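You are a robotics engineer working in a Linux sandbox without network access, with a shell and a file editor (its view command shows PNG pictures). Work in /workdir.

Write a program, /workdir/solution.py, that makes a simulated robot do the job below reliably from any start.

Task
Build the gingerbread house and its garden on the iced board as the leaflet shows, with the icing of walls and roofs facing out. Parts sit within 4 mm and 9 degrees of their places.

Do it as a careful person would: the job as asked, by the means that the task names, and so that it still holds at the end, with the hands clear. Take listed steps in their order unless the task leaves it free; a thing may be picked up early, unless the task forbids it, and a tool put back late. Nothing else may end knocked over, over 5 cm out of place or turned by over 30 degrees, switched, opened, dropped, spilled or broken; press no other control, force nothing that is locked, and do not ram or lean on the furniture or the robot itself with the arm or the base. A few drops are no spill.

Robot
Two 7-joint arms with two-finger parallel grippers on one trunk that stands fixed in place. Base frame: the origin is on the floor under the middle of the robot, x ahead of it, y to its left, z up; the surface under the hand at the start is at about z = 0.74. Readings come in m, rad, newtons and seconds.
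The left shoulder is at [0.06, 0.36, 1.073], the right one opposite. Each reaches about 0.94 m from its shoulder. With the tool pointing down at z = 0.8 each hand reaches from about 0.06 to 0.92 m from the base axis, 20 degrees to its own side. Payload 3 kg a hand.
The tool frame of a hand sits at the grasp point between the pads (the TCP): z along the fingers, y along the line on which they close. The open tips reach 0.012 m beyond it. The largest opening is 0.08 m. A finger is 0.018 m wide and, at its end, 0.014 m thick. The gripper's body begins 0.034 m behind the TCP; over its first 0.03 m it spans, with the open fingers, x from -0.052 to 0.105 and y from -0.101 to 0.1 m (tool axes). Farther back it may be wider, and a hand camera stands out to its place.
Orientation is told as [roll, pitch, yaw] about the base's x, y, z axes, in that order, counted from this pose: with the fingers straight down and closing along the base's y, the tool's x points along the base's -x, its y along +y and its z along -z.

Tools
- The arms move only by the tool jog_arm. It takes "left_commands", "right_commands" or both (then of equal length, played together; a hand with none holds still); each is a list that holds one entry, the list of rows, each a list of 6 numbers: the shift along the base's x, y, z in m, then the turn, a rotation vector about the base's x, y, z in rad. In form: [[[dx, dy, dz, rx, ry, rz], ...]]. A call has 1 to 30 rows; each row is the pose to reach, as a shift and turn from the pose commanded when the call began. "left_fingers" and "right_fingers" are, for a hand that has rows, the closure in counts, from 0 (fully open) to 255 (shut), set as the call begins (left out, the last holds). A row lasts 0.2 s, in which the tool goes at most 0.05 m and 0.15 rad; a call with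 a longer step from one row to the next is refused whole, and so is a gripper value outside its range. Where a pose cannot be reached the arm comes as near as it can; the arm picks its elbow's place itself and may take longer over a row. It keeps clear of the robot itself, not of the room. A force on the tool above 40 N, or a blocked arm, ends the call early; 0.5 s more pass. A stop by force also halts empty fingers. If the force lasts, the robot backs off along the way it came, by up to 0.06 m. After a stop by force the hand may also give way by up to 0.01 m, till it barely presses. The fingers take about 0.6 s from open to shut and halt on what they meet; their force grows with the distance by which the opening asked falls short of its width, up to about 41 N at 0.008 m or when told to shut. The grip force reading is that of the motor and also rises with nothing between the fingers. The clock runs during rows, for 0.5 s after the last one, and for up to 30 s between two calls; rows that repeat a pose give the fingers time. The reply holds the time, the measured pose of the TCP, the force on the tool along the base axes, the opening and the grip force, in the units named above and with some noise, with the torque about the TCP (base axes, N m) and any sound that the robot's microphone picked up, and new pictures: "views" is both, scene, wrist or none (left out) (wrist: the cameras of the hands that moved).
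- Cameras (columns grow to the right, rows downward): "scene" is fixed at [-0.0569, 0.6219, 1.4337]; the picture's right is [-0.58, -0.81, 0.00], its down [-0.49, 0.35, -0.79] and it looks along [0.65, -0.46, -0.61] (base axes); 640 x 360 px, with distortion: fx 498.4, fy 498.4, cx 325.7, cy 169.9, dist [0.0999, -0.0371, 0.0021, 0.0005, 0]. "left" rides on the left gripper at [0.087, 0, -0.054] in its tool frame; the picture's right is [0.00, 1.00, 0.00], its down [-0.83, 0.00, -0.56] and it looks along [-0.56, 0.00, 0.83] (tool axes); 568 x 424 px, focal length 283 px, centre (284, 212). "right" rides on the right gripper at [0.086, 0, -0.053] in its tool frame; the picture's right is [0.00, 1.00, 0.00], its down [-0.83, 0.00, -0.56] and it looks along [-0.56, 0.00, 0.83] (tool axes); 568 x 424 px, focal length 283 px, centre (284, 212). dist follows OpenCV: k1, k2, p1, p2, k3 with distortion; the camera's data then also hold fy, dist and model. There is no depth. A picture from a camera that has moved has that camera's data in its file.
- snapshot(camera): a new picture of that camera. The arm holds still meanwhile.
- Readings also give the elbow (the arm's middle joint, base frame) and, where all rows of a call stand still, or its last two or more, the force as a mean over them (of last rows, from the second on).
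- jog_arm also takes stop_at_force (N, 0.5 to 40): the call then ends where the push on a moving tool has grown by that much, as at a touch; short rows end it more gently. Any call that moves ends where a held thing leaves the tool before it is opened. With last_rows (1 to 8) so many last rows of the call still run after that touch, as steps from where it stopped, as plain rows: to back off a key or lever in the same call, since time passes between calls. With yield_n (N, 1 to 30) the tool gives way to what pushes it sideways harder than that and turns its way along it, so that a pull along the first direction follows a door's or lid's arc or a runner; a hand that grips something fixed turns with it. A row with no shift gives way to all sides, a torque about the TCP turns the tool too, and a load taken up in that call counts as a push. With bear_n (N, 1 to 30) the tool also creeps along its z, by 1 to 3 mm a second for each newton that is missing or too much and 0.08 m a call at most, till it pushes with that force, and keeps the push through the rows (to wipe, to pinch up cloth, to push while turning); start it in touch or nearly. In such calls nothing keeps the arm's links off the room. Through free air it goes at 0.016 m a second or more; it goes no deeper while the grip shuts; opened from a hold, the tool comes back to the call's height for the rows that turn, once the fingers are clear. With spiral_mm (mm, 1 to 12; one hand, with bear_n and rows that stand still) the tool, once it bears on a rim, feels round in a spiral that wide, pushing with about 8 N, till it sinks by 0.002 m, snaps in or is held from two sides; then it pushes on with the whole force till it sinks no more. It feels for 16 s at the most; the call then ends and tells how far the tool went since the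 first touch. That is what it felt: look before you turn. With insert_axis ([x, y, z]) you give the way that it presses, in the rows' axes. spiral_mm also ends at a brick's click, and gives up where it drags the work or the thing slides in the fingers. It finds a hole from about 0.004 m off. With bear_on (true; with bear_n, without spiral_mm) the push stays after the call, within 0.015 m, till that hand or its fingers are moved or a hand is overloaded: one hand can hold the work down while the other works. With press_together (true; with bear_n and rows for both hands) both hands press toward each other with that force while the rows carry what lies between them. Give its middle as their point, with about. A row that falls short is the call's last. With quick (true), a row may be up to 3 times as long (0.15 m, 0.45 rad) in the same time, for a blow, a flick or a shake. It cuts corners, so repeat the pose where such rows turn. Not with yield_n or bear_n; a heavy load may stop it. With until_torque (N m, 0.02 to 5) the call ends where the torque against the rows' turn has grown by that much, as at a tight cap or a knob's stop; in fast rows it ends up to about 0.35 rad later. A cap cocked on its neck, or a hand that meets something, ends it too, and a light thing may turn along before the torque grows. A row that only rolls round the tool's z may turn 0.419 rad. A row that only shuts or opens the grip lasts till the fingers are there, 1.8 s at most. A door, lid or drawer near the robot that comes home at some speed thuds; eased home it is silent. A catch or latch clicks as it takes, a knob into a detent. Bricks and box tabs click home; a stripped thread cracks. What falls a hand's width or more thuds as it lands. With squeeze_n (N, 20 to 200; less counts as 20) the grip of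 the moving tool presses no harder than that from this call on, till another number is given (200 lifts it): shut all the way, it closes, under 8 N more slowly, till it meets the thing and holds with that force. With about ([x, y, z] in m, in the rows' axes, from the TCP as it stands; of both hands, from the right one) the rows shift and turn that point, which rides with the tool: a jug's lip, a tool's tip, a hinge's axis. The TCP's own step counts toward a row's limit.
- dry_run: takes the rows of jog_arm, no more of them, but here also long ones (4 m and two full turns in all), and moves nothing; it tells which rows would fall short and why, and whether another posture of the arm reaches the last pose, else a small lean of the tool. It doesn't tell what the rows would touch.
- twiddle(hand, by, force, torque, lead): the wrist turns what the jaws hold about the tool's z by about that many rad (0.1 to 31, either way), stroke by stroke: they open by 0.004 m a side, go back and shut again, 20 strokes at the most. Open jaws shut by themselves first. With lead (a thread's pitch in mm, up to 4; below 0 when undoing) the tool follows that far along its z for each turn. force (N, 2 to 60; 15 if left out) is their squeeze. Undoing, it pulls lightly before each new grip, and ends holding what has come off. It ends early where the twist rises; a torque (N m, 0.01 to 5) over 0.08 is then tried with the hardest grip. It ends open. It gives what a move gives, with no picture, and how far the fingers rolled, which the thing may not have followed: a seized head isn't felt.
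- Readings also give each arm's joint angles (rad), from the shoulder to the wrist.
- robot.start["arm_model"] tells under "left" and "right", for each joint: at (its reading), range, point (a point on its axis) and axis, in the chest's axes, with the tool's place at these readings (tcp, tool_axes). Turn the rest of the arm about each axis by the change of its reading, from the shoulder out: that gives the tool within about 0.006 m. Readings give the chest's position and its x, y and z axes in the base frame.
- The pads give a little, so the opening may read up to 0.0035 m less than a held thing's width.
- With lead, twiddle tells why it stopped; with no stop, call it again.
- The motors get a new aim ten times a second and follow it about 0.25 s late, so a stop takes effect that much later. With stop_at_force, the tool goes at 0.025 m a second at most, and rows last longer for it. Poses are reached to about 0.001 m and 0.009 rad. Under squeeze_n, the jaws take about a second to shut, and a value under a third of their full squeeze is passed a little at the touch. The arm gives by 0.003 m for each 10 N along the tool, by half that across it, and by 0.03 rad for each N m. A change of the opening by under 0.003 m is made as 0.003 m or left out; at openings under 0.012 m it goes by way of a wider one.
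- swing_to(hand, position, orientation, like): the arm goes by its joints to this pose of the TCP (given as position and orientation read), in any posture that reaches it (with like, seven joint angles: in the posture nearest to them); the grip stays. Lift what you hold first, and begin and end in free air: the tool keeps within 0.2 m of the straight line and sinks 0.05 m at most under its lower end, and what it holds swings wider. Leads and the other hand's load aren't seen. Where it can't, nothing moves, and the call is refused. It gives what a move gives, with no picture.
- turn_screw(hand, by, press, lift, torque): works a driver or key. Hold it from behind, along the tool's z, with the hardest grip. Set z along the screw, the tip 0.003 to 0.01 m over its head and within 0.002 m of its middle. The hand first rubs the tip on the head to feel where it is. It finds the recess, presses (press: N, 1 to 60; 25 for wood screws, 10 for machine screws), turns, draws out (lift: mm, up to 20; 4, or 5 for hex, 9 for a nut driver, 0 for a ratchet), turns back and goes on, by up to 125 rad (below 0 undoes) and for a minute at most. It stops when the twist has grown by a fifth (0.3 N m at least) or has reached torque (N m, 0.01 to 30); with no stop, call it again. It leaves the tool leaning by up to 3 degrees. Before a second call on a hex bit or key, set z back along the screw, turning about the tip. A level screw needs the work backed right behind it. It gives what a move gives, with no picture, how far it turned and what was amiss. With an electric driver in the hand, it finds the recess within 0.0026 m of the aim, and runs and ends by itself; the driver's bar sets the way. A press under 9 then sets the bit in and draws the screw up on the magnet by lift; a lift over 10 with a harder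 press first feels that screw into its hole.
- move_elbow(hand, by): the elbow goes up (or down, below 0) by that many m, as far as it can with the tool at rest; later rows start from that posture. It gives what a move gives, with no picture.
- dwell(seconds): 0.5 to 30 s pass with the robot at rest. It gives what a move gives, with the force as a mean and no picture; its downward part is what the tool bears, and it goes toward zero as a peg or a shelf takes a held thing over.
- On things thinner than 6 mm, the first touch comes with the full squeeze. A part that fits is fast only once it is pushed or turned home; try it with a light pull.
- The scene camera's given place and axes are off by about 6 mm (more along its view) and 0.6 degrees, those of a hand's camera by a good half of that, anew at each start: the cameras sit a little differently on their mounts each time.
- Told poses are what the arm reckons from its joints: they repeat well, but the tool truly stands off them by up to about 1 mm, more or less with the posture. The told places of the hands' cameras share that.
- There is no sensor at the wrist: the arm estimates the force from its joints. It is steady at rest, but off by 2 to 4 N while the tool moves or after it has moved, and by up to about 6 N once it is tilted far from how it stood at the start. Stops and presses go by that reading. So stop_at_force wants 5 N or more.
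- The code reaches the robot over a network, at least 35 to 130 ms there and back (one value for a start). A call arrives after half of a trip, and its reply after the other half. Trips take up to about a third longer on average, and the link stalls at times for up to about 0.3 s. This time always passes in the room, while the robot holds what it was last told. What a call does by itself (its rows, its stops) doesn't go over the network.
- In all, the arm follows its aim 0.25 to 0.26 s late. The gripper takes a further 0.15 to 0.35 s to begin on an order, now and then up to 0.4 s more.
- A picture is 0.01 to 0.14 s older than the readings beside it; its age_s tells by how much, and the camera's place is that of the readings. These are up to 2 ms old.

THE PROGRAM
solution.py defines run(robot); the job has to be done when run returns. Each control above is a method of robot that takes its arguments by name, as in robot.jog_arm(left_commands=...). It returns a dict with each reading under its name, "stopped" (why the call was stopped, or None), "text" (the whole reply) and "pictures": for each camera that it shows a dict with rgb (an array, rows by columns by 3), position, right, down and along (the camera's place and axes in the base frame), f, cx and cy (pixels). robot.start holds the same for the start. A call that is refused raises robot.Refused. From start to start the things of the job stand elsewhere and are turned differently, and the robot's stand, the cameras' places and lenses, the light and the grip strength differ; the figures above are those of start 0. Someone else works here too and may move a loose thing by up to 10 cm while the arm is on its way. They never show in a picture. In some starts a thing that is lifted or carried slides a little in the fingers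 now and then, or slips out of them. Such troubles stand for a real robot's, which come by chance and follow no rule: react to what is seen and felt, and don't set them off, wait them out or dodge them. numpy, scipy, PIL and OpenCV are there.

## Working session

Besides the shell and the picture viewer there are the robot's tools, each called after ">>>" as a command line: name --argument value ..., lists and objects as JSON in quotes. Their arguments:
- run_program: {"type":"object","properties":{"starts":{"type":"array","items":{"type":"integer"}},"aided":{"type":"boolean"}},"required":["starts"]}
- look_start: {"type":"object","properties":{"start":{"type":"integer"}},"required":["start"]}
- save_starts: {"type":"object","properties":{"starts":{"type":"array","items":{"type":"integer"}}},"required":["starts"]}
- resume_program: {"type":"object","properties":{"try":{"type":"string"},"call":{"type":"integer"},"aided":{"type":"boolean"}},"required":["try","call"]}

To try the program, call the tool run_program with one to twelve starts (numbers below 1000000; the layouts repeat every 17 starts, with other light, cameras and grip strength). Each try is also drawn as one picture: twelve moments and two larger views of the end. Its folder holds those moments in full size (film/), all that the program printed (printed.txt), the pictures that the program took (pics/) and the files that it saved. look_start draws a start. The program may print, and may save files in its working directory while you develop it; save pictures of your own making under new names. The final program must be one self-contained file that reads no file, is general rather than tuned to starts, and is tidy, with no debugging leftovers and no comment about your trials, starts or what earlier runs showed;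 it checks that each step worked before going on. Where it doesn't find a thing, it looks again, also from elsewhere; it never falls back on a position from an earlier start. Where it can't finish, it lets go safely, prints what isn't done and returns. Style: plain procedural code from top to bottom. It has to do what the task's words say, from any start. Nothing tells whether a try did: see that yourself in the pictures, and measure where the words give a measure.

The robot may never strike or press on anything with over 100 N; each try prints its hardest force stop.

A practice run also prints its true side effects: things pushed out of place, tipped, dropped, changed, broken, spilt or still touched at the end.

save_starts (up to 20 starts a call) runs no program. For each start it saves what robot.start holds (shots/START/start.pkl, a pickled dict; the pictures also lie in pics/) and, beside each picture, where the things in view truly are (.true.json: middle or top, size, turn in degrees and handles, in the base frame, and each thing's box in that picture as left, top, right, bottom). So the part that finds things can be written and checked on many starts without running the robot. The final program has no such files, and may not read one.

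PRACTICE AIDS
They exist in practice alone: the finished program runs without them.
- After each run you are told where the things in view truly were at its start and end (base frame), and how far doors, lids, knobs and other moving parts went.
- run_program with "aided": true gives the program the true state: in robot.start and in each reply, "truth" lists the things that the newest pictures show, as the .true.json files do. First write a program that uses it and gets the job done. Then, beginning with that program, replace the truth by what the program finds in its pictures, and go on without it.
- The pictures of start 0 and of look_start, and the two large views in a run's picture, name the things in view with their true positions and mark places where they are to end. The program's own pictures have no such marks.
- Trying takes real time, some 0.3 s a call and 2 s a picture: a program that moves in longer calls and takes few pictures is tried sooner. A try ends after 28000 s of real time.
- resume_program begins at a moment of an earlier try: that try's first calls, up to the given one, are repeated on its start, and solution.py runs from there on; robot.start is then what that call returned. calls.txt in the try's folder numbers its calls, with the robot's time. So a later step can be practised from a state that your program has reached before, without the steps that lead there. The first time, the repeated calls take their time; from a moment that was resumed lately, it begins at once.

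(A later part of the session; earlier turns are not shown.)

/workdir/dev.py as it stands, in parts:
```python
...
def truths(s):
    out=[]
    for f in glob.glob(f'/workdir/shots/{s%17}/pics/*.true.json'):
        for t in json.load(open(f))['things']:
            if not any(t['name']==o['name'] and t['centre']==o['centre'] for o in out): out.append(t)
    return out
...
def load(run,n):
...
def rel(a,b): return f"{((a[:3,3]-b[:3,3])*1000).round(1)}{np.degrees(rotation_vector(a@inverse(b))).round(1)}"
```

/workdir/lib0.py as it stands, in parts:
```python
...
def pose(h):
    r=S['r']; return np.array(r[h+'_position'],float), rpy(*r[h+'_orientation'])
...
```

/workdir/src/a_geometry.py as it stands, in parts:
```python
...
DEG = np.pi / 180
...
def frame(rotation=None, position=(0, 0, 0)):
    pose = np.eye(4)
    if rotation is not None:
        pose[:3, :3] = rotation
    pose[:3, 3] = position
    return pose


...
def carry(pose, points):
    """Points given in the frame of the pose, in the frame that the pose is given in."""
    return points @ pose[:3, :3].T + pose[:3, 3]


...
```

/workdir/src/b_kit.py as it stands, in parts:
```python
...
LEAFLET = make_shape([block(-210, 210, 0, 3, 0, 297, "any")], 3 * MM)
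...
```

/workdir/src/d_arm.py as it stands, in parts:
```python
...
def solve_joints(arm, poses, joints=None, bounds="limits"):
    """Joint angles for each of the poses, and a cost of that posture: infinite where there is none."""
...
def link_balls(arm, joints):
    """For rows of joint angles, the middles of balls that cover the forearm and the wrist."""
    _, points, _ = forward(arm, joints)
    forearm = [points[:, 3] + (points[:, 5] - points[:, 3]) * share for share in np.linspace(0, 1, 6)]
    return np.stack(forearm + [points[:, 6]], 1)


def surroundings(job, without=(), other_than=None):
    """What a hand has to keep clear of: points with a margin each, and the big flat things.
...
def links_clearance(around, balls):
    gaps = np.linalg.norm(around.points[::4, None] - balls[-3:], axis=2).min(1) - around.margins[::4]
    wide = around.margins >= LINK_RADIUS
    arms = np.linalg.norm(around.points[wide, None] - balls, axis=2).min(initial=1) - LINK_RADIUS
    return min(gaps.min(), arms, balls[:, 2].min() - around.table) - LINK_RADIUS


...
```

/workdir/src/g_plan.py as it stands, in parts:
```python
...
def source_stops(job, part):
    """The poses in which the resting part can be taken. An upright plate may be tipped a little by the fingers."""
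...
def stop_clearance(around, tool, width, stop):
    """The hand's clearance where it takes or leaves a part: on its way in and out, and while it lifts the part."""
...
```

```bash
cd /workdir && cat dev.py t29.py && cat src/b_kit.py
```

```text
import glob,pickle,time,json
for f in sorted(glob.glob('/workdir/src/*.py')): exec(compile(open(f).read(),f,'exec'))
np.set_printoptions(suppress=True,linewidth=170,precision=3)
def mk(pic,bal=np.ones(3),M=np.eye(4)): return with_known(make_view(pic,bal),[])
def ld(f): return pickle.load(open(f,'rb'))
def truthpose(t):
    n=t['name'].replace('gingerbread ','');c=np.array(t['centre']);y=t['yaw']*DEG
    if n=='roof': return n,shift(c[0],c[1],0.743)@turn(z=y+90*DEG)@turn(x=-90*DEG)@shift(z=-0.031)
    if n=='gumdrop': return 'red gumdrop',shift(c[0],c[1],0.74)
    return n,shift(c[0],c[1],t['foot_top_z'][0])@turn(z=y)
def overlay(v,items,k=3,crop=None,creases=False,pad=25):
    im=cv2.resize(np.clip(v['image'],0,255).astype(np.uint8),None,fx=k,fy=k,interpolation=cv2.INTER_CUBIC);al=[]
    for sh,T in items:
        e=visible_edges(sh,T,v,creases);px=project(v,carry(T,e['rows'][:,:3]));al.append(px)
        for p,o in zip(px,e['outline']): cv2.circle(im,tuple(np.round((p+0.5)*k-0.5).astype(int)),0 if k<3 else 1,(0,255,255) if o else (255,255,0),-1)
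    if crop and sum(map(len,al)):
        al=np.vstack(al);a=np.maximum(al.min(0)-pad,0).astype(int)*k;b=(al.max(0)+pad).astype(int)*k;im=im[a[1]:b[1],a[0]:b[0]]
    return im[::-1,::-1]
def sheet(ims,name,W=1700):
    rows=[];cur=[];w=0
    for im in ims:
        if cur and w+im.shape[1]>W: rows.append(cur);cur=[];w=0
        cur.append(im);w+=im.shape[1]
    rows.append(cur);out=np.zeros((sum(max(i.shape[0] for i in r) for r in rows),max(sum(i.shape[1] for i in r) for r in rows),3),np.uint8);y=0
    for r in rows:
        x=0
        for im in r: out[y:y+im.shape[0],x:x+im.shape[1]]=im;x+=im.shape[1]
        y+=max(i.shape[0] for i in r)
    cv2.imwrite(f'/workdir/pics/{name}.png',out[...,::-1])
ML=from_twist(np.array([2.1,-1.8,3.9,-1.4,1.2,-0.6])/1000);MR=from_twist(np.array([1.1,-4.9,6.4,-3.7,2.4,1.3])/1000)
def v9(n,h):
    d=ld(f'runs/009_start59/{n}.pkl');return mk(d['pic'],[1/1.06,1,1/.965] if h=='l' else [1,1,1],ML if h=='l' else MR),d
def tool(r,h): return frame(Rotation.from_euler('xyz',r[h+'_orientation']).as_matrix()@np.diag([-1.,1,-1]),r[h+'_position'])
def truths(s):
    out=[]
    for f in glob.glob(f'/workdir/shots/{s%17}/pics/*.true.json'):
        for t in json.load(open(f))['things']:
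            if not any(t['name']==o['name'] and t['centre']==o['centre'] for o in out): out.append(t)
    return out
def survey(s):
    d=ld(sorted(glob.glob(f'/workdir/runs/*_start{s}/survey.pkl'))[-1])
    full=lambda v: dict(v,**{k:x for k,x in make_view(v['picture'],d['balance'][v['hand']]).items() if k in('image','maps')})
    job=SimpleNamespace(robot=None,reading=d['reading'],table=d['board'][2,3]-BOARD_HEIGHT,board=dict(shape=BOARD,pose=d['board']),parts=[],held=dict.fromkeys(HANDS),in_hand={},random=np.random.default_rng(1),arms=d['arms'],mount=d['mount'],balance=d['balance'],lens=d['lens'])
    job.bias={h:np.zeros(3) for h in HANDS};job.offset=dict(job.bias);job.fixtures=[job.board];job.aim={h:tool_pose(job,h) for h in HANDS}
    return job,[full(v) for v in d['close']],[full(v) for v in d['views']]
def img(v,k=1): return cv2.resize(np.clip(v['image'],0,255).astype(np.uint8)[::-1,::-1],None,fx=k,fy=k,interpolation=cv2.INTER_AREA)
def scene(s):
    job,c,v=survey(s);F=ld(f'found{s}.pkl');job.fixtures.append(dict(shape=LEAFLET,pose=F[-1][1],margin=3*MM))
    job.parts=[dict(kind=k,shape=SHAPES[k],pose=settled(job,SHAPES[k],T)) for k,T in F[:-1]];job.fixtures+=racks_under(job,job.parts)
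    job.setbacks={h:[] for h in HANDS};job.stands=[];job.width={}
    return job
def desc(h,base=None):
    T=(h.stop.pose if base is None else base)@h.grip
    return f"{h.hand[0]} w{h.width*1000:.0f} p{(h.grip[:3,3]*1000).round().astype(int)} z{T[:3,2].round(2)} c{h.cost:.1f}"+(f" g{h.gap*1000:.1f} s{h.stop.cost:.1f}" if hasattr(h,'gap') else '')
def upto(s,n):
    job=scene(s)
    for i,st in enumerate(STEPS):
        goal=job.board['pose']@st['pose']
        part=min([p for p in job.parts if p['kind']==st['kind'] and 'done' not in p],key=lambda p:np.linalg.norm((p['pose']-goal)[:3,3]-(0,np.sign(st['pose'][1,3]),0)))
        if part['shape']['plate']: job.stands.append(shift(*part['pose'][:2,3],job.table+RACK_FLOOR)@turn(z=np.arctan2(part['pose'][1,0],part['pose'][0,0])))
        if i==n: return job,part,st,goal
        part['pose']=goal;part['done']=1
def load(run,n):
    f=sorted(glob.glob(f'/workdir/runs/{run}/d{n:04d}_*.pkl' if isinstance(n,int) else f'/workdir/runs/{run}/d{n}*.pkl'))[0];d=ld(f)
    job=SimpleNamespace(robot=None,random=np.random.default_rng(1),watching=None,overview=[],**{k:d[k] for k in('reading','table','in_hand','width','stands','mount','balance','lens','arms','aim','setbacks')})
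    for h in HANDS: job.arms[h].setdefault('ranges',np.array(ld('/workdir/shots/0/start.pkl')['arm_model'][h]['range']))
    for k in('offset','bias','sag'): setattr(job,k,d.get(k,{h:np.zeros(3) for h in HANDS}))
    job.parts=[dict(kind=k,shape=SHAPES[k],pose=T) for k,T in d['parts']];job.held={h:job.parts[i[0]] if i else None for h,i in d['held'].items()}
    job.board=dict(shape=BOARD,pose=d['board']);job.leaflet=dict(shape=LEAFLET,pose=d['leaflet'],margin=3*MM);job.fixtures=[job.leaflet,job.board]
    for T,b in d['racks']: job.fixtures.append(dict(shape=rack_shape(b[0,0]/MM,b[1,0]/MM),pose=T))
    vs=[]
    for v in d['views']:
        p=dict(v['picture'],rgb=cv2.imdecode(v['picture']['rgb'],1)[...,::-1]);m=make_view(p,job.balance[v['hand']]);vs.append(dict(v,picture=p,image=m['image'],maps=m['maps']))
    return job,vs,d
def tw(T): t=to_twist(T);return f"{(t[:3]*1000).round(1)}{np.degrees(t[3:]).round(1)}"
def rel(a,b): return f"{((a[:3,3]-b[:3,3])*1000).round(1)}{np.degrees(rotation_vector(a@inverse(b))).round(1)}"
from dev import *
def plot(job,name,extra=()):
    im=np.full((800,900,3),255,np.uint8)
    for th in standing_things(job)+list(extra):
        p=carry(th['pose'],th['shape']['skin'])
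        for q in p[np.argsort(p[:,2])]:
            h=min((q[2]-.74)/.15,1);cv2.circle(im,(int(450-(q[1]-.1)*750),int(800-(q[0]-.3)*950)),1,(int(255*h),120,int(255*(1-h))),-1)
    return im
ims=[]
for run,n in(('014_start22',551),('014_start36',413)):
    job,vs,d=load(run,f'{int(n):04d}_plan');part=job.parts[d['part']];ims.append(plot(job,'a'))
    print(tw(job.leaflet['pose']),heading_of(job.leaflet['pose'])/DEG)
    st=source_stops(job,part)[0];around=surroundings(job,[part]);grips=grips_of(part['shape'])
    tools=st.pose@np.array([g.grip for g in grips]);k=np.flatnonzero(tools[:,2,2]<-.3)
    J,c=solve_joints(job.arms['left'],tools[k]);k2=k[np.isfinite(c)];print(len(k),len(k2))
    gaps=np.array([stop_clearance(around,tools[i],grips[i].width,st) for i in k2]);print('clear',(gaps>.0006).sum(),gaps.max())
    B=link_balls(job.arms['left'],J[np.isfinite(c)]);lg=np.array([links_clearance(around,b) for b in B]);print('links',((gaps>.0006)&(lg>.005)).sum(),lg[gaps>.0006].max(initial=-1))
    for i in k2[np.argsort(-gaps)[:4]]: print(tools[i][:3,2].round(2),tools[i][:3,0].round(2),stop_clearance(around,tools[i],grips[i].width,st))
sheet(ims,'a',1900)
# ---------------------------------------------------------------------------------------------------
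# The kit. A plate's frame lies in the middle of its lower edge: x along it, z up, the icing toward -y.
# The board's frame lies in the middle of its iced top: x toward the house, y toward the tall fir.
# ---------------------------------------------------------------------------------------------------

BOARD_HEIGHT = 22 * MM
SLOT_DEPTH = 8 * MM
HOUSE_X = 40
ABOUT_FACE = turn(z=np.pi)
DOOR_SLOT = shift(-27.1 * MM, 5 * MM) @ turn(z=35 * DEG)


def board_shape():
    def ring(points):
        return [(x, -y) for x, y in points]

    rounded = [(sx * (98 + 12 * np.cos(a)), sy * (133 + 12 * np.sin(a)))
               for sx, sy in ((1, 1), (-1, 1), (-1, -1), (1, -1))
               for a in np.linspace(0, np.pi / 2, 5)[::sx * sy]]
    door = carry(DOOR_SLOT, np.array([(x, y, 0) for x, y in rectangle(-13.5, 13.5, -4, 4)]) * MM)[:, :2] / MM
    holes = [ring(door)]
    for s in (1, -1):
        holes += [ring(rectangle(HOUSE_X - 59, HOUSE_X + 59, s * 29, s * 37)),
                  ring(rectangle(HOUSE_X - 4, HOUSE_X + 4, s * 92, s * 124)),
                  ring(rectangle(-94, -86, s * 55, s * 131)),
                  polygon(10.6, 8, -58, s * 30), polygon(10.6, 8, -92, s * 30)]
    return make_shape([prism([rounded] + holes, -8, 0, "white", LYING), block(-116, 116, -151, 151, -22, -8)], 2 * MM)


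def across(*points):
    """Pinches from the left edge to the right edge at these points (x, z) of the right edge."""
    return [((-x, 0, z), (x, 0, z)) for x, z in points]


def both_sides(*pinches):
    """Pinches in a plate's plane, each from a point (x, z) to another, and their mirror images."""
    return list({((s * x0, 0, z0), (s * x1, 0, z1)) for x0, z0, x1, z1 in pinches for s in (1, -1)})


def plate(half, pinches, colour="brown", holes=(), twins=()):
    """A plate. Pinches are pairs of points on its rim for the fingers, and twins are poses that serve as well."""
    return make_shape([prism([mirrored(half)] + list(holes), -3, 3, colour)], colour=colour, plate=True,
                      pinches=sorted(pinches), twins=[np.eye(4), *twins])


def arch(radius, z):
    return [(radius * np.sin(a), z + radius * np.cos(a)) for a in np.linspace(0, np.pi / 2, 5)]


def notch(x, z, depth):
    """An 8 mm notch at x in an edge at height z, with its bevelled mouth, walked toward +x."""
    mouth = z + 1.5 * np.sign(depth)
    return [(x - 5.5, z), (x - 4, mouth), (x - 4, z + depth), (x + 4, z + depth), (x + 4, mouth), (x + 5.5, z)]


def gable(foot, holes=(), pinches=()):
    upper = [(47, 0), (47, 41.5), (63.5, 57.8), (59.2, 62.1), (57.2, 61.8), (50.2, 57.3), (4.5, 103), (4, 101),
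             (4, 93), (0, 93)]
    return plate(foot + notch(33, 0, 33.5) + upper, both_sides((45.5, -1.5, 59.2, 62.1), *pinches), holes=holes)


def fir_tip(tiers, top, cut):
    return plate([(0, cut)] + notch(0, 0, cut)[3:] + [(15, 0)] + tiers + [top, (0, top[1])],
                 across(*tiers[1::2]), "green", twins=[ABOUT_FACE])


def fir_foot(tiers, prong, cut):
    raised = [(x, z + 8) for x, z in tiers]
    return plate([(0, 0), (15, 0)] + raised + [prong] + notch(0, prong[1], cut - prong[1])[:2:-1] + [(0, cut)],
                 across((15, 8), *raised[1::2]), "green", twins=[ABOUT_FACE])


def gumdrop(colour):
    return make_shape([prism([polygon(8.6, 20)], 0, 18, colour, LYING), prism([polygon(8.6, 20)], 18, 24.4, colour, LYING, 0.63)],
                      colour=colour, plate=False, pinches=across((8.6, 8), (8.6, 14)),
                      twins=[turn(z=angle * DEG) for angle in range(0, 360, 18)])


def roof():
    knob = [((11 * np.cos(a), -11, 31 + 11 * np.sin(a)), (-11 * np.cos(a), -11, 31 - 11 * np.sin(a)))
            for a in np.arange(0, 180, 30) * DEG]
    return make_shape([block(-62.5, 62.5, -3, 3, 0, 62, "brown"), prism([polygon(11, 20, 0, 31)], -17, -3, "white")],
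                      colour="brown", plate=False, pinches=knob + both_sides((0, 0, 0, 62), (25, 0, 25, 62)),
                      twins=[np.eye(4), shift(z=62 * MM) @ turn(y=np.pi)])


def chimney():
    """The chimney is soft: a full squeeze would dent it."""
    body = prism([mirrored([(0, 9)] + notch(0, 0, 9)[3:] + [(13, 0), (13, 36), (0, 36)])], -11, 11, "brown")
    pinches = across((13, 10), (13, 19), (13.7, 33))
    pinches += [((0, -y, z), (0, y, z)) for y, z in ((11, 19), (11.7, 33))] + [((0, 0, 0), (0, 0, 39.7))]
    return make_shape([body, block(-13.7, 13.7, -11.7, 11.7, 36, 39.7, "white")], colour="brown", plate=False,
                      pinches=pinches, twins=[np.eye(4), ABOUT_FACE], soft=True)


def rack_shape(x0, x1):
    rails = [block(x0, x1, -10, -4, 0, 12, "brown"), block(x0, x1, 4, 10, 0, 12, "brown")]
    return make_shape(rails + [block(x0, x1, -4, 4, 0, 4, "brown")], 2 * MM)


TALL_TIERS = [(15, 14.5), (29, 14.5), (16, 38.5), (24, 38.5), (13, 62.5), (18.5, 62.5)]
SHORT_TIERS = [(15, 10.5), (25, 10.5), (14, 28), (20.7, 28), (11.5, 44.5), (16, 44.5)]
BOARD = board_shape()
LEAFLET = make_shape([block(-210, 210, 0, 3, 0, 297, "any")], 3 * MM)
LEAFLET_LEAN = turn(z=-90 * DEG) @ turn(x=-30 * DEG)
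LEAFLET_BOUND = shift(0.13, 0, -BOARD_HEIGHT) @ LEAFLET_LEAN    # the leaflet stands no nearer to the board than this
UNSEEN_HEIGHT = 0.11                                            # nothing else on the table is taller than this
SHAPES = {
    "side wall": plate([(0, 0), (58, 0), (58, 74)] + notch(43, 74, -33.5)[::-1] + [(0, 74)],
                       both_sides((0, 0, 0, 74), (14, 0, 14, 74), (28, 0, 28, 74), (52, 0, 52, 74)),
                       holes=[rectangle(8, 26, 32, 52.5), rectangle(-26, -8, 32, 52.5)]),
    "door gable": gable(arch(13, 30) + [(13, 0)], pinches=[(13, 18, 47, 18), (13, 8, 47, 8)]),
    "window gable": gable([(0, 0)], [polygon(10.3, 12, 0, 60)]),
    "door": plate([(0, 0), (12.5, 0)] + arch(12.5, 37.2)[::-1],
                  across((12.5, 10), (12.5, 20), (12.5, 32)) + both_sides((0, 0, 0, 49.7)), "red", twins=[ABOUT_FACE]),
    "roof": roof(),
    "ridge": plate([(0, 0)] + notch(43, 0, 8) + [(60, 0), (60, 38), (14.5, 38), (12.5, 33), (0, 33)],
                   both_sides((0, 0, 0, 33), (25, 0, 25, 38), (52, 0, 52, 38)), twins=[ABOUT_FACE]),
    "chimney": chimney(),
    "tall fir foot": fir_foot(TALL_TIERS, (8.5, 87), 43.5),
    "short fir foot": fir_foot(SHORT_TIERS, (8.5, 65), 33),
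    "tall fir tip": fir_tip(TALL_TIERS, (2, 92), 37),
    "short fir tip": fir_tip(SHORT_TIERS, (2, 66), 26),
    "red gumdrop": gumdrop("red"),
    "yellow gumdrop": gumdrop("yellow"),
    "fence": plate([(0, 0), (37, 0), (37, 33), (30, 40), (23, 33), (23, 24), (17, 24), (17, 33), (10, 40), (3, 33),
                    (3, 24), (0, 24)], both_sides((10, 0, 10, 40), (30, 0, 30, 40)) + across((37, 12), (37, 24)),
                   twins=[ABOUT_FACE]),
}


def step(name, kind, place, heading, rise, rests_on=(), lean=0):
    """A step of the leaflet: a part's place on the board, and from how high it has to come straight down."""
    pose = shift(*np.array(place) * MM) @ turn(z=heading * DEG) @ turn(x=lean * DEG)
    return dict(name=name, kind=kind, pose=pose, rise=rise * MM, rests_on=rests_on)


WALLS, GABLES = ("left wall", "right wall"), ("front gable", "rear gable")
STEPS = [
    step("left wall", "side wall", (HOUSE_X, 33, -8), 180, 8),
    step("right wall", "side wall", (HOUSE_X, -33, -8), 0, 8),
    step("rear gable", "window gable", (HOUSE_X + 43, 0, 0), 90, 66, WALLS),
    step("front gable", "door gable", (HOUSE_X - 43, 0, 0), -90, 66, WALLS),
    step("door", "door", (-27.1, 5, -8), 35, 8),
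    step("left roof", "roof", (HOUSE_X, 52, 59.3), 180, 8, GABLES, -45),
    step("right roof", "roof", (HOUSE_X, -52, 59.3), 0, 8, GABLES, -45),
    step("ridge", "ridge", (HOUSE_X, 0, 84.2), 0, 22, GABLES),
    step("chimney", "chimney", (HOUSE_X, 0, 108.3), 90, 15, ("ridge",)),
    step("tall fir foot", "tall fir foot", (HOUSE_X, 108, -8), -90, 8),
    step("short fir foot", "short fir foot", (HOUSE_X, -108, -8), -90, 8),
    step("tall fir tip", "tall fir tip", (HOUSE_X, 108, 0), 0, 79, ("tall fir foot",)),
    step("short fir tip", "short fir tip", (HOUSE_X, -108, 0), 0, 57, ("short fir foot",)),
    step("left red gumdrop", "red gumdrop", (-58, 30, -8), 0, 8),
    step("right red gumdrop", "red gumdrop", (-58, -30, -8), 0, 8),
    step("left yellow gumdrop", "yellow gumdrop", (-92, 30, -8), 0, 8),
    step("right yellow gumdrop", "yellow gumdrop", (-92, -30, -8), 0, 8),
    step("left fence", "fence", (-90, 93, -8), -90, 8),
    step("right fence", "fence", (-90, -93, -8), -90, 8),
]
```

```bash
cd /workdir && export OMP_NUM_THREADS=1 OPENBLAS_NUM_THREADS=1 && python t29.py
```

```text
[856.7 -36.3 739.8][-22.1  25.4 -95.1] -97.59998476009483
436 204
clear 1 0.0017630214883746318
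links 0 -0.014828151889130753
[ 0.34 -0.37 -0.87] [ 0.59 -0.64  0.5 ] 0.0017630214883746318
[ 0.34 -0.37 -0.87] [ 0.59 -0.64  0.5 ] -0.00028725243983259915
[ 0.34 -0.37 -0.87] [ 0.59 -0.64  0.5 ] -0.00028725243983262344
[ 0.34 -0.37 -0.87] [ 0.59 -0.64  0.5 ] -0.0002872524398326616
[821.9 108.8 738.8][-23.9  23.  -85.7] -87.84298774647536
436 17
clear 0 -0.010279793417047652
links 0 -1.0
[ 0.48 -0.14 -0.87] [-0.83  0.25 -0.5 ] -0.010279793417047652
[ 0.48 -0.14 -0.87] [-0.83  0.25 -0.5 ] -0.010707921149657917
[ 0.48 -0.14 -0.87] [-0.83  0.25 -0.5 ] -0.011022473356332881
[ 0.48 -0.14 -0.87] [-0.83  0.25 -0.5 ] -0.011250917983833788
```

View /workdir/pics/a.png

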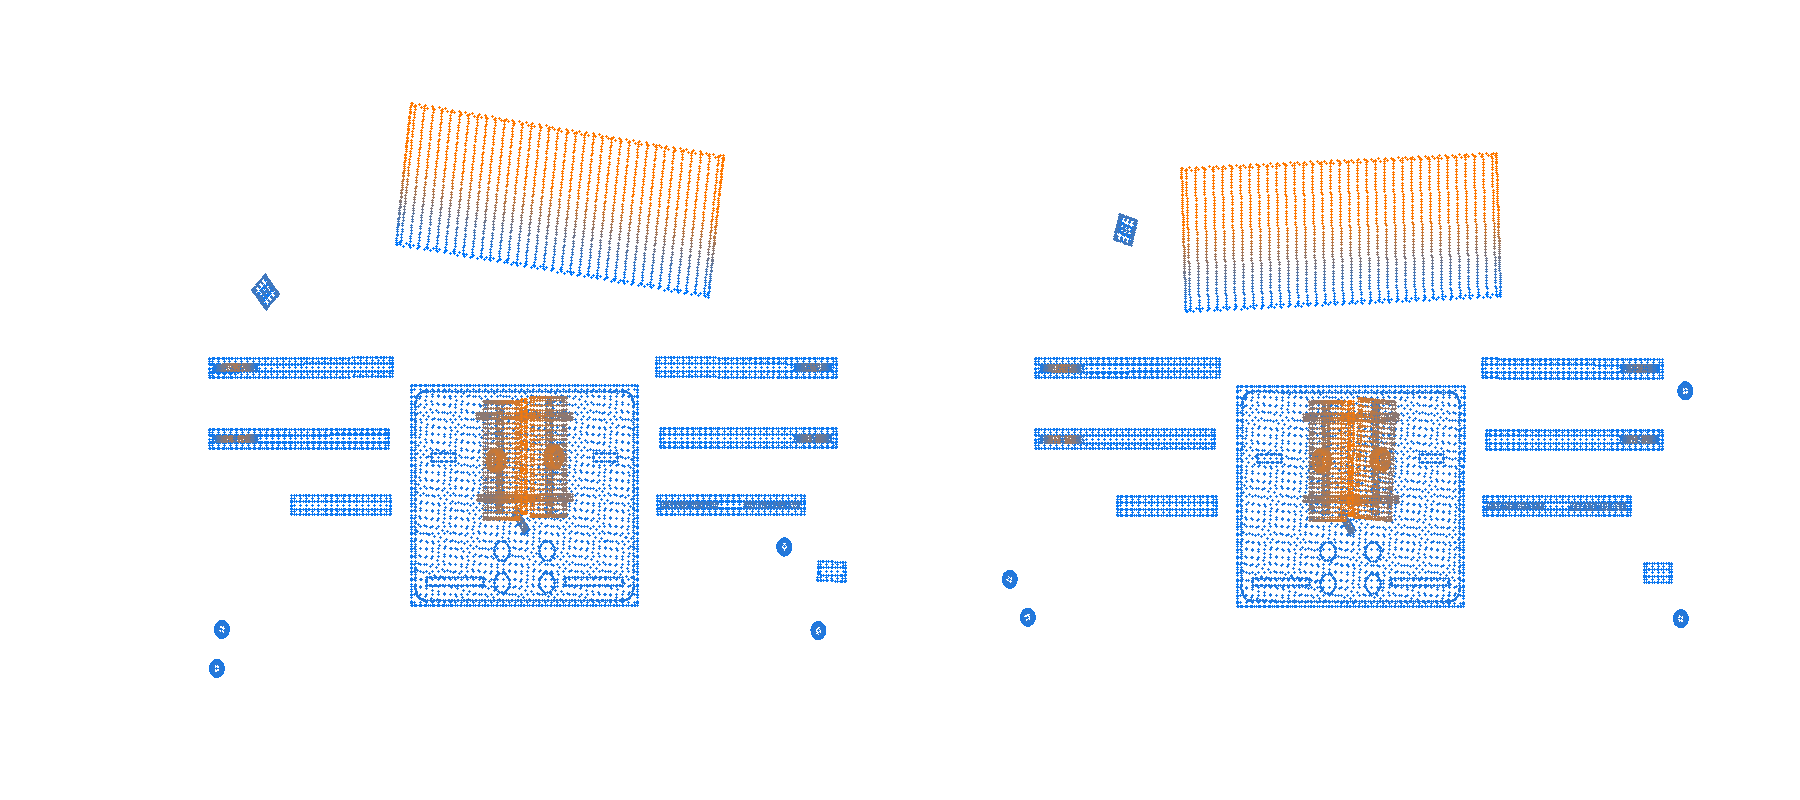

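```bash
cd /workdir && export OMP_NUM_THREADS=1 OPENBLAS_NUM_THREADS=1 && cat > t32.py <<'E'
from dev import *
job,vs,d=load('014_start36','0413_plan');part=job.parts[d['part']]
arm=job.arms['left'];print(arm['ranges'].T,arm['limits'].T)
print(rel(part['pose'],np.eye(4)))
around=surroundings(job,[part]);st=source_stops(job,part)[0]
firs=[p for p in job.parts if 'fir' in p['kind']]
a2=surroundings(job,[part]+firs)
for cl,w in(((0,1,0),.0234),((1,0,0),.0274)):
  for sg in(1,-1):
    y=np.array(cl,float)*sg
    for lean in np.arange(-60,61,7.5):
        z=np.array([0,0,-1.]);z=Rotation.from_rotvec(np.array(cl)*lean*DEG).apply(z)
        g=frame(np.c_[np.cross(y,z),y,z],(0,0,.033));T=st.pose@g
        J,c=solve_joints(arm,T[None]);J2,c2=solve_joints(arm,T[None],None,'ranges')
        if np.isfinite(c2[0]): print(cl,sg,lean,T[:3,2].round(2),T[:3,0].round(2),c.round(1),J2[0].round(2),round(stop_clearance(around,T,w,st)*1e3,1),round(stop_clearance(a2,T,w,st)*1e3,1),round(1e3*links_clearance(a2,link_balls(arm,J2)[0])))
E
python t32.py
```

```text
[[-2.862 -1.728 -2.862  0.105 -2.862 -0.576 -3.648]
 [ 2.862  1.728  2.862  3.037  2.862  3.124  2.077]] [[-2.762 -1.628 -2.762  0.66  -2.762  0.2   -3.548]
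 [ 2.762  1.628  2.762  2.937  2.762  3.024  1.977]]
[900.  399.2 739.4][  0.   -0.  -16.6]
(0, 1, 0) 1 -60.0 [ 0.83 -0.25 -0.5 ] [-0.48  0.14 -0.87] [inf] [-0.58  1.52  0.94  1.22  0.17 -0.22 -1.31] -37.4 -37.4 15
(0, 1, 0) 1 -52.5 [ 0.76 -0.23 -0.61] [-0.58  0.17 -0.79] [inf] [-0.42  1.35  0.67  1.19  0.47 -0.1  -1.29] -25.3 -25.3 26
(0, 1, 0) 1 -45.0 [ 0.68 -0.2  -0.71] [-0.68  0.2  -0.71] [inf] [-0.26  1.24  0.38  1.18  0.52  0.04 -1.06] -12.3 -12.3 34
(0, 1, 0) 1 -37.5 [ 0.58 -0.17 -0.79] [-0.76  0.23 -0.61] [1.] [-0.17  1.21  0.2   1.15  0.38  0.2  -0.8 ] -10.8 -10.8 31
(0, 1, 0) 1 -30.0 [ 0.48 -0.14 -0.87] [-0.83  0.25 -0.5 ] [0.3] [-0.11  1.21  0.1   1.08  0.27  0.37 -0.62] -11.2 -11.2 27
(0, 1, 0) 1 -22.5 [ 0.37 -0.11 -0.92] [-0.89  0.26 -0.38] [0.1] [-0.09  1.25  0.05  0.95  0.17  0.58 -0.49] -14.2 -14.2 20
(0, 1, 0) 1 -15.0 [ 0.25 -0.07 -0.97] [-0.93  0.28 -0.26] [1.] [-0.07  1.37  0.02  0.68  0.09  0.85 -0.41] -21.3 -21.3 15
(0, 1, 0) -1 -60.0 [ 0.83 -0.25 -0.5 ] [ 0.48 -0.14  0.87] [inf] [-0.56  1.52  0.76  1.17 -0.54 -0.21 -3.65] -16.4 -6.4 -10
(0, 1, 0) -1 -52.5 [ 0.76 -0.23 -0.61] [ 0.58 -0.17  0.79] [inf] [-0.49  1.4   0.63  1.21 -0.36 -0.11 -3.65] -8.2 -8.2 18
(0, 1, 0) -1 -45.0 [ 0.68 -0.2  -0.71] [ 0.68 -0.2   0.71] [inf] [-0.4   1.31  0.51  1.21 -0.21  0.02 -3.65] -10.9 -10.9 34
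(0, 1, 0) -1 -37.5 [ 0.58 -0.17 -0.79] [ 0.76 -0.23  0.61] [inf] [-0.31  1.25  0.37  1.17 -0.07  0.18 -3.65] -10.8 -10.8 31
(0, 1, 0) -1 -22.5 [ 0.37 -0.11 -0.92] [ 0.89 -0.26  0.38] [inf] [-0.09  1.25  0.05  0.95  0.17  0.58 -3.63] -14.2 -14.2 20
(0, 1, 0) -1 -15.0 [ 0.25 -0.07 -0.97] [ 0.93 -0.28  0.26] [2.] [-0.07  1.37  0.02  0.68  0.09  0.85 -3.55] -21.3 -21.3 15
```

```bash
cd /workdir && export OMP_NUM_THREADS=1 OPENBLAS_NUM_THREADS=1 && python - <<'E'
from dev import *
for s in range(17):
    T=truths(s)
    print(s,[(t['name'].replace('gingerbread ','')[:7],*[round(x,3) for x in t['centre'][:2]],t.get('yaw')) for t in T if any(k in t['name'] for k in('chim','leaf','roof','gumd'))])
print([t for t in truths(2) if 'leaf' in t['name']], [t['name'] for t in truths(2)])
job,vs,d=load('014_start36','0413_plan');print(carry(job.leaflet['pose'],LEAFLET['middle']))
E
cat ed.py; sed -n 1,60p src/h_track.py
```

```text
0 [('roof', 0.545, 0.358, -3.0), ('roof', 0.493, -0.23, -70.0), ('chimney', 0.848, 0.258, -26.0), ('gumdrop', 0.731, 0.493, 5.0)]
1 [('roof', 0.606, 0.279, 33.0), ('roof', 0.531, -0.151, 1.0), ('chimney', 0.649, 0.402, -22.0), ('gumdrop', 0.667, 0.182, 169.0)]
2 [('roof', 0.514, 0.424, -45.0), ('roof', 0.49, -0.202, -125.0), ('chimney', 0.901, 0.401, -15.0), ('gumdrop', 0.532, 0.554, -95.0)]
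3 [('roof', 0.579, 0.333, 1.0), ('roof', 0.649, -0.55, 121.0), ('chimney', 0.917, 0.288, 94.0), ('gumdrop', 0.687, 0.438, 65.0)]
4 [('roof', 0.557, 0.586, 120.0), ('roof', 0.545, -0.143, 120.0), ('chimney', 0.595, 0.355, 165.0), ('gumdrop', 0.535, 0.284, -78.0)]
5 [('roof', 0.492, 0.261, -33.0), ('roof', 0.481, -0.249, 166.0), ('chimney', 0.835, 0.345, 43.0), ('gumdrop', 0.439, 0.41, -3.0)]
6 [('roof', 0.531, 0.428, -172.0), ('roof', 0.53, -0.09, 34.0), ('chimney', 0.535, 0.534, -123.0), ('gumdrop', 0.732, -0.304, 175.0)]
7 [('roof', 0.617, 0.506, 159.0), ('roof', 0.597, -0.177, 124.0), ('chimney', 0.67, 0.283, 76.0), ('gumdrop', 0.595, 0.311, 82.0)]
8 [('roof', 0.506, 0.313, 98.0), ('roof', 0.517, -0.238, 16.0), ('chimney', 0.578, 0.496, 37.0), ('gumdrop', 0.62, 0.439, 90.0)]
9 [('roof', 0.616, 0.45, 138.0), ('roof', 0.605, -0.059, -53.0), ('chimney', 0.612, 0.594, 60.0), ('gumdrop', 0.632, 0.671, -58.0)]
10 [('roof', 0.401, 0.235, -6.0), ('roof', 0.445, -0.286, -1.0), ('chimney', 0.493, 0.386, 21.0), ('gumdrop', 0.416, 0.35, -137.0)]
11 [('roof', 0.61, 0.293, -162.0), ('roof', 0.58, -0.191, -16.0), ('chimney', 0.533, 0.193, 167.0), ('gumdrop', 0.731, 0.413, 145.0)]
12 [('roof', 0.587, 0.6, -69.0), ('roof', 0.553, -0.175, -105.0), ('chimney', 0.524, 0.172, 89.0), ('gumdrop', 0.47, 0.162, 97.0)]
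13 [('roof', 0.523, 0.354, 118.0), ('roof', 0.538, -0.205, -17.0), ('chimney', 0.762, 0.554, -25.0), ('gumdrop', 0.59, 0.586, -98.0)]
14 [('roof', 0.507, 0.59, -40.0), ('roof', 0.484, -0.091, 14.0), ('chimney', 0.781, 0.375, -131.0), ('gumdrop', 0.459, 0.478, 9.0)]
15 [('roof', 0.607, 0.377, -121.0), ('roof', 0.609, -0.163, 16.0), ('chimney', 0.885, 0.222, 87.0), ('gumdrop', 0.74, 0.402, -60.0)]
16 [('roof', 0.508, 0.464, 158.0), ('roof', 0.488, -0.137, 101.0), ('chimney', 0.83, 0.33, -74.0), ('gumdrop', 0.434, 0.256, 23.0)]
[] ['gingerbread side wall', 'gingerbread side wall', 'gingerbread door gable', 'gingerbread window gable', 'gingerbread roof', 'gingerbread roof', 'gingerbread ridge', 'gingerbread chimney', 'gingerbread door', 'tall fir foot', 'tall fir tip', 'short fir foot', 'short fir tip', 'gingerbread fence', 'gingerbread fence', 'gumdrop']
[0.897 0.112 0.867]
def sub(f,a,b,n=1):
    f=f if '.' in f else __import__('glob').glob(f'/workdir/src/{f}_*.py')[0]
    s=open(f).read();assert s.count(a)>=1,(f,a);assert n==0 or s.count(a)==1,('many',f,a);open(f,'w').write(s.replace(a,b))
def redef(f,name,text):
    import re
    f=f if '.' in f else __import__('glob').glob(f'/workdir/src/{f}_*.py')[0]
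    s=open(f).read();m=re.search(r'^def '+name+r'\(.*?(?=^\S|\Z)',s,re.S|re.M) 
    i=s.index('def '+name+'(') if s.startswith('def '+name+'(') else s.index('\ndef '+name+'(')+1
    m=re.search(r'\n\n\n(?=\S)|\Z',s[i:]);j=i+m.start()
    rest=s[j:] if text.strip() else s[j:].lstrip('\n')
    open(f,'w').write((s[:i]+text.strip('\n')+rest).rstrip('\n')+'\n')
# ---------------------------------------------------------------------------------------------------
# Keeping track of the parts
# ---------------------------------------------------------------------------------------------------

SEATED = 3 * MM, 6 * DEG          # how near its place a part has to be seen
WIDE_LOOKS = [(0.04, 0.33, 0, 45, 0.38), (-0.08, 0.36, 0, 80, 0.33), (0.05, 0.38, 75, 48, 0.35),
              (0.17, 0.33, 10, 80, 0.3), (0.07, 0.33, -75, 48, 0.36)]
WIDER_LOOKS = [(-0.1, 0.12, -20, 75, 0.3), (0.15, 0.12, -30, 65, 0.3), (0.1, 0.55, 40, 60, 0.33),
               (-0.1, 0.55, 40, 75, 0.33), (-0.02, 0.3, 130, 60, 0.3)]


def middle_of(part):
    return carry(part["pose"], part["shape"]["middle"])


def missing_parts(job):
    return [part for part in job.parts if part["pose"] is None]


def parts_near(job, point, radius):
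    return [part for part in resting_parts(job) if np.linalg.norm(middle_of(part) - point) < radius + part["shape"]["radius"]]


def nearest_twin(shape, pose, goal):
    """Of all poses that serve as the goal, the one that is turned most like the pose."""
    if is_round(shape):
        relative = inverse(goal) @ pose
        return goal @ turn(z=np.arctan2(relative[1, 0] - relative[0, 1], relative[0, 0] + relative[1, 1]))
    return min((goal @ twin for twin in shape["twins"]), key=lambda twin: gap_between(twin, pose)[1])


def misfit(shape, pose, goal):
    """How far a part's middle is from where it should be, and by what angle the part is turned."""
    centre = shift(*shape["middle"])
    return gap_between(pose @ centre, nearest_twin(shape, pose, goal) @ centre)


def part_in_place(job, step):
    for part in resting_parts(job):
        if part["kind"] == step["kind"]:
            distance, angle = misfit(part["shape"], part["pose"], job.board["pose"] @ step["pose"])
            if distance < SEATED[0] and angle < SEATED[1]:
                return part
    return None


def on_board(job, view):
    """The view with its camera set right by the board's edges, and the sag: how that moves the hand's tool."""
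    spread = np.repeat([0.5 * MM, 0.001], 3)
    seen = fit_pose(BOARD, job.board["pose"], [in_scene(job, view, [job.board])], spread, (4, 3, 2, 2), view["camera"])[0]
    change, tool = job.board["pose"] @ inverse(seen), view["told_tool"][:3, 3]
    return dict(view, camera=change @ view["camera"], sag=carry(change, tool) - tool)


def look_around(job, point, looks=((-70, 42), (0, 80), (15, 42), (90, 50)), distance=0.24):
    """Views of a point from several sides, by the free hands."""
    views = []
    for hand in [hand for hand in HANDS if not job.held[hand]]:
        if not job.held[OTHER[hand]]:
            park(job, OTHER[hand])
```

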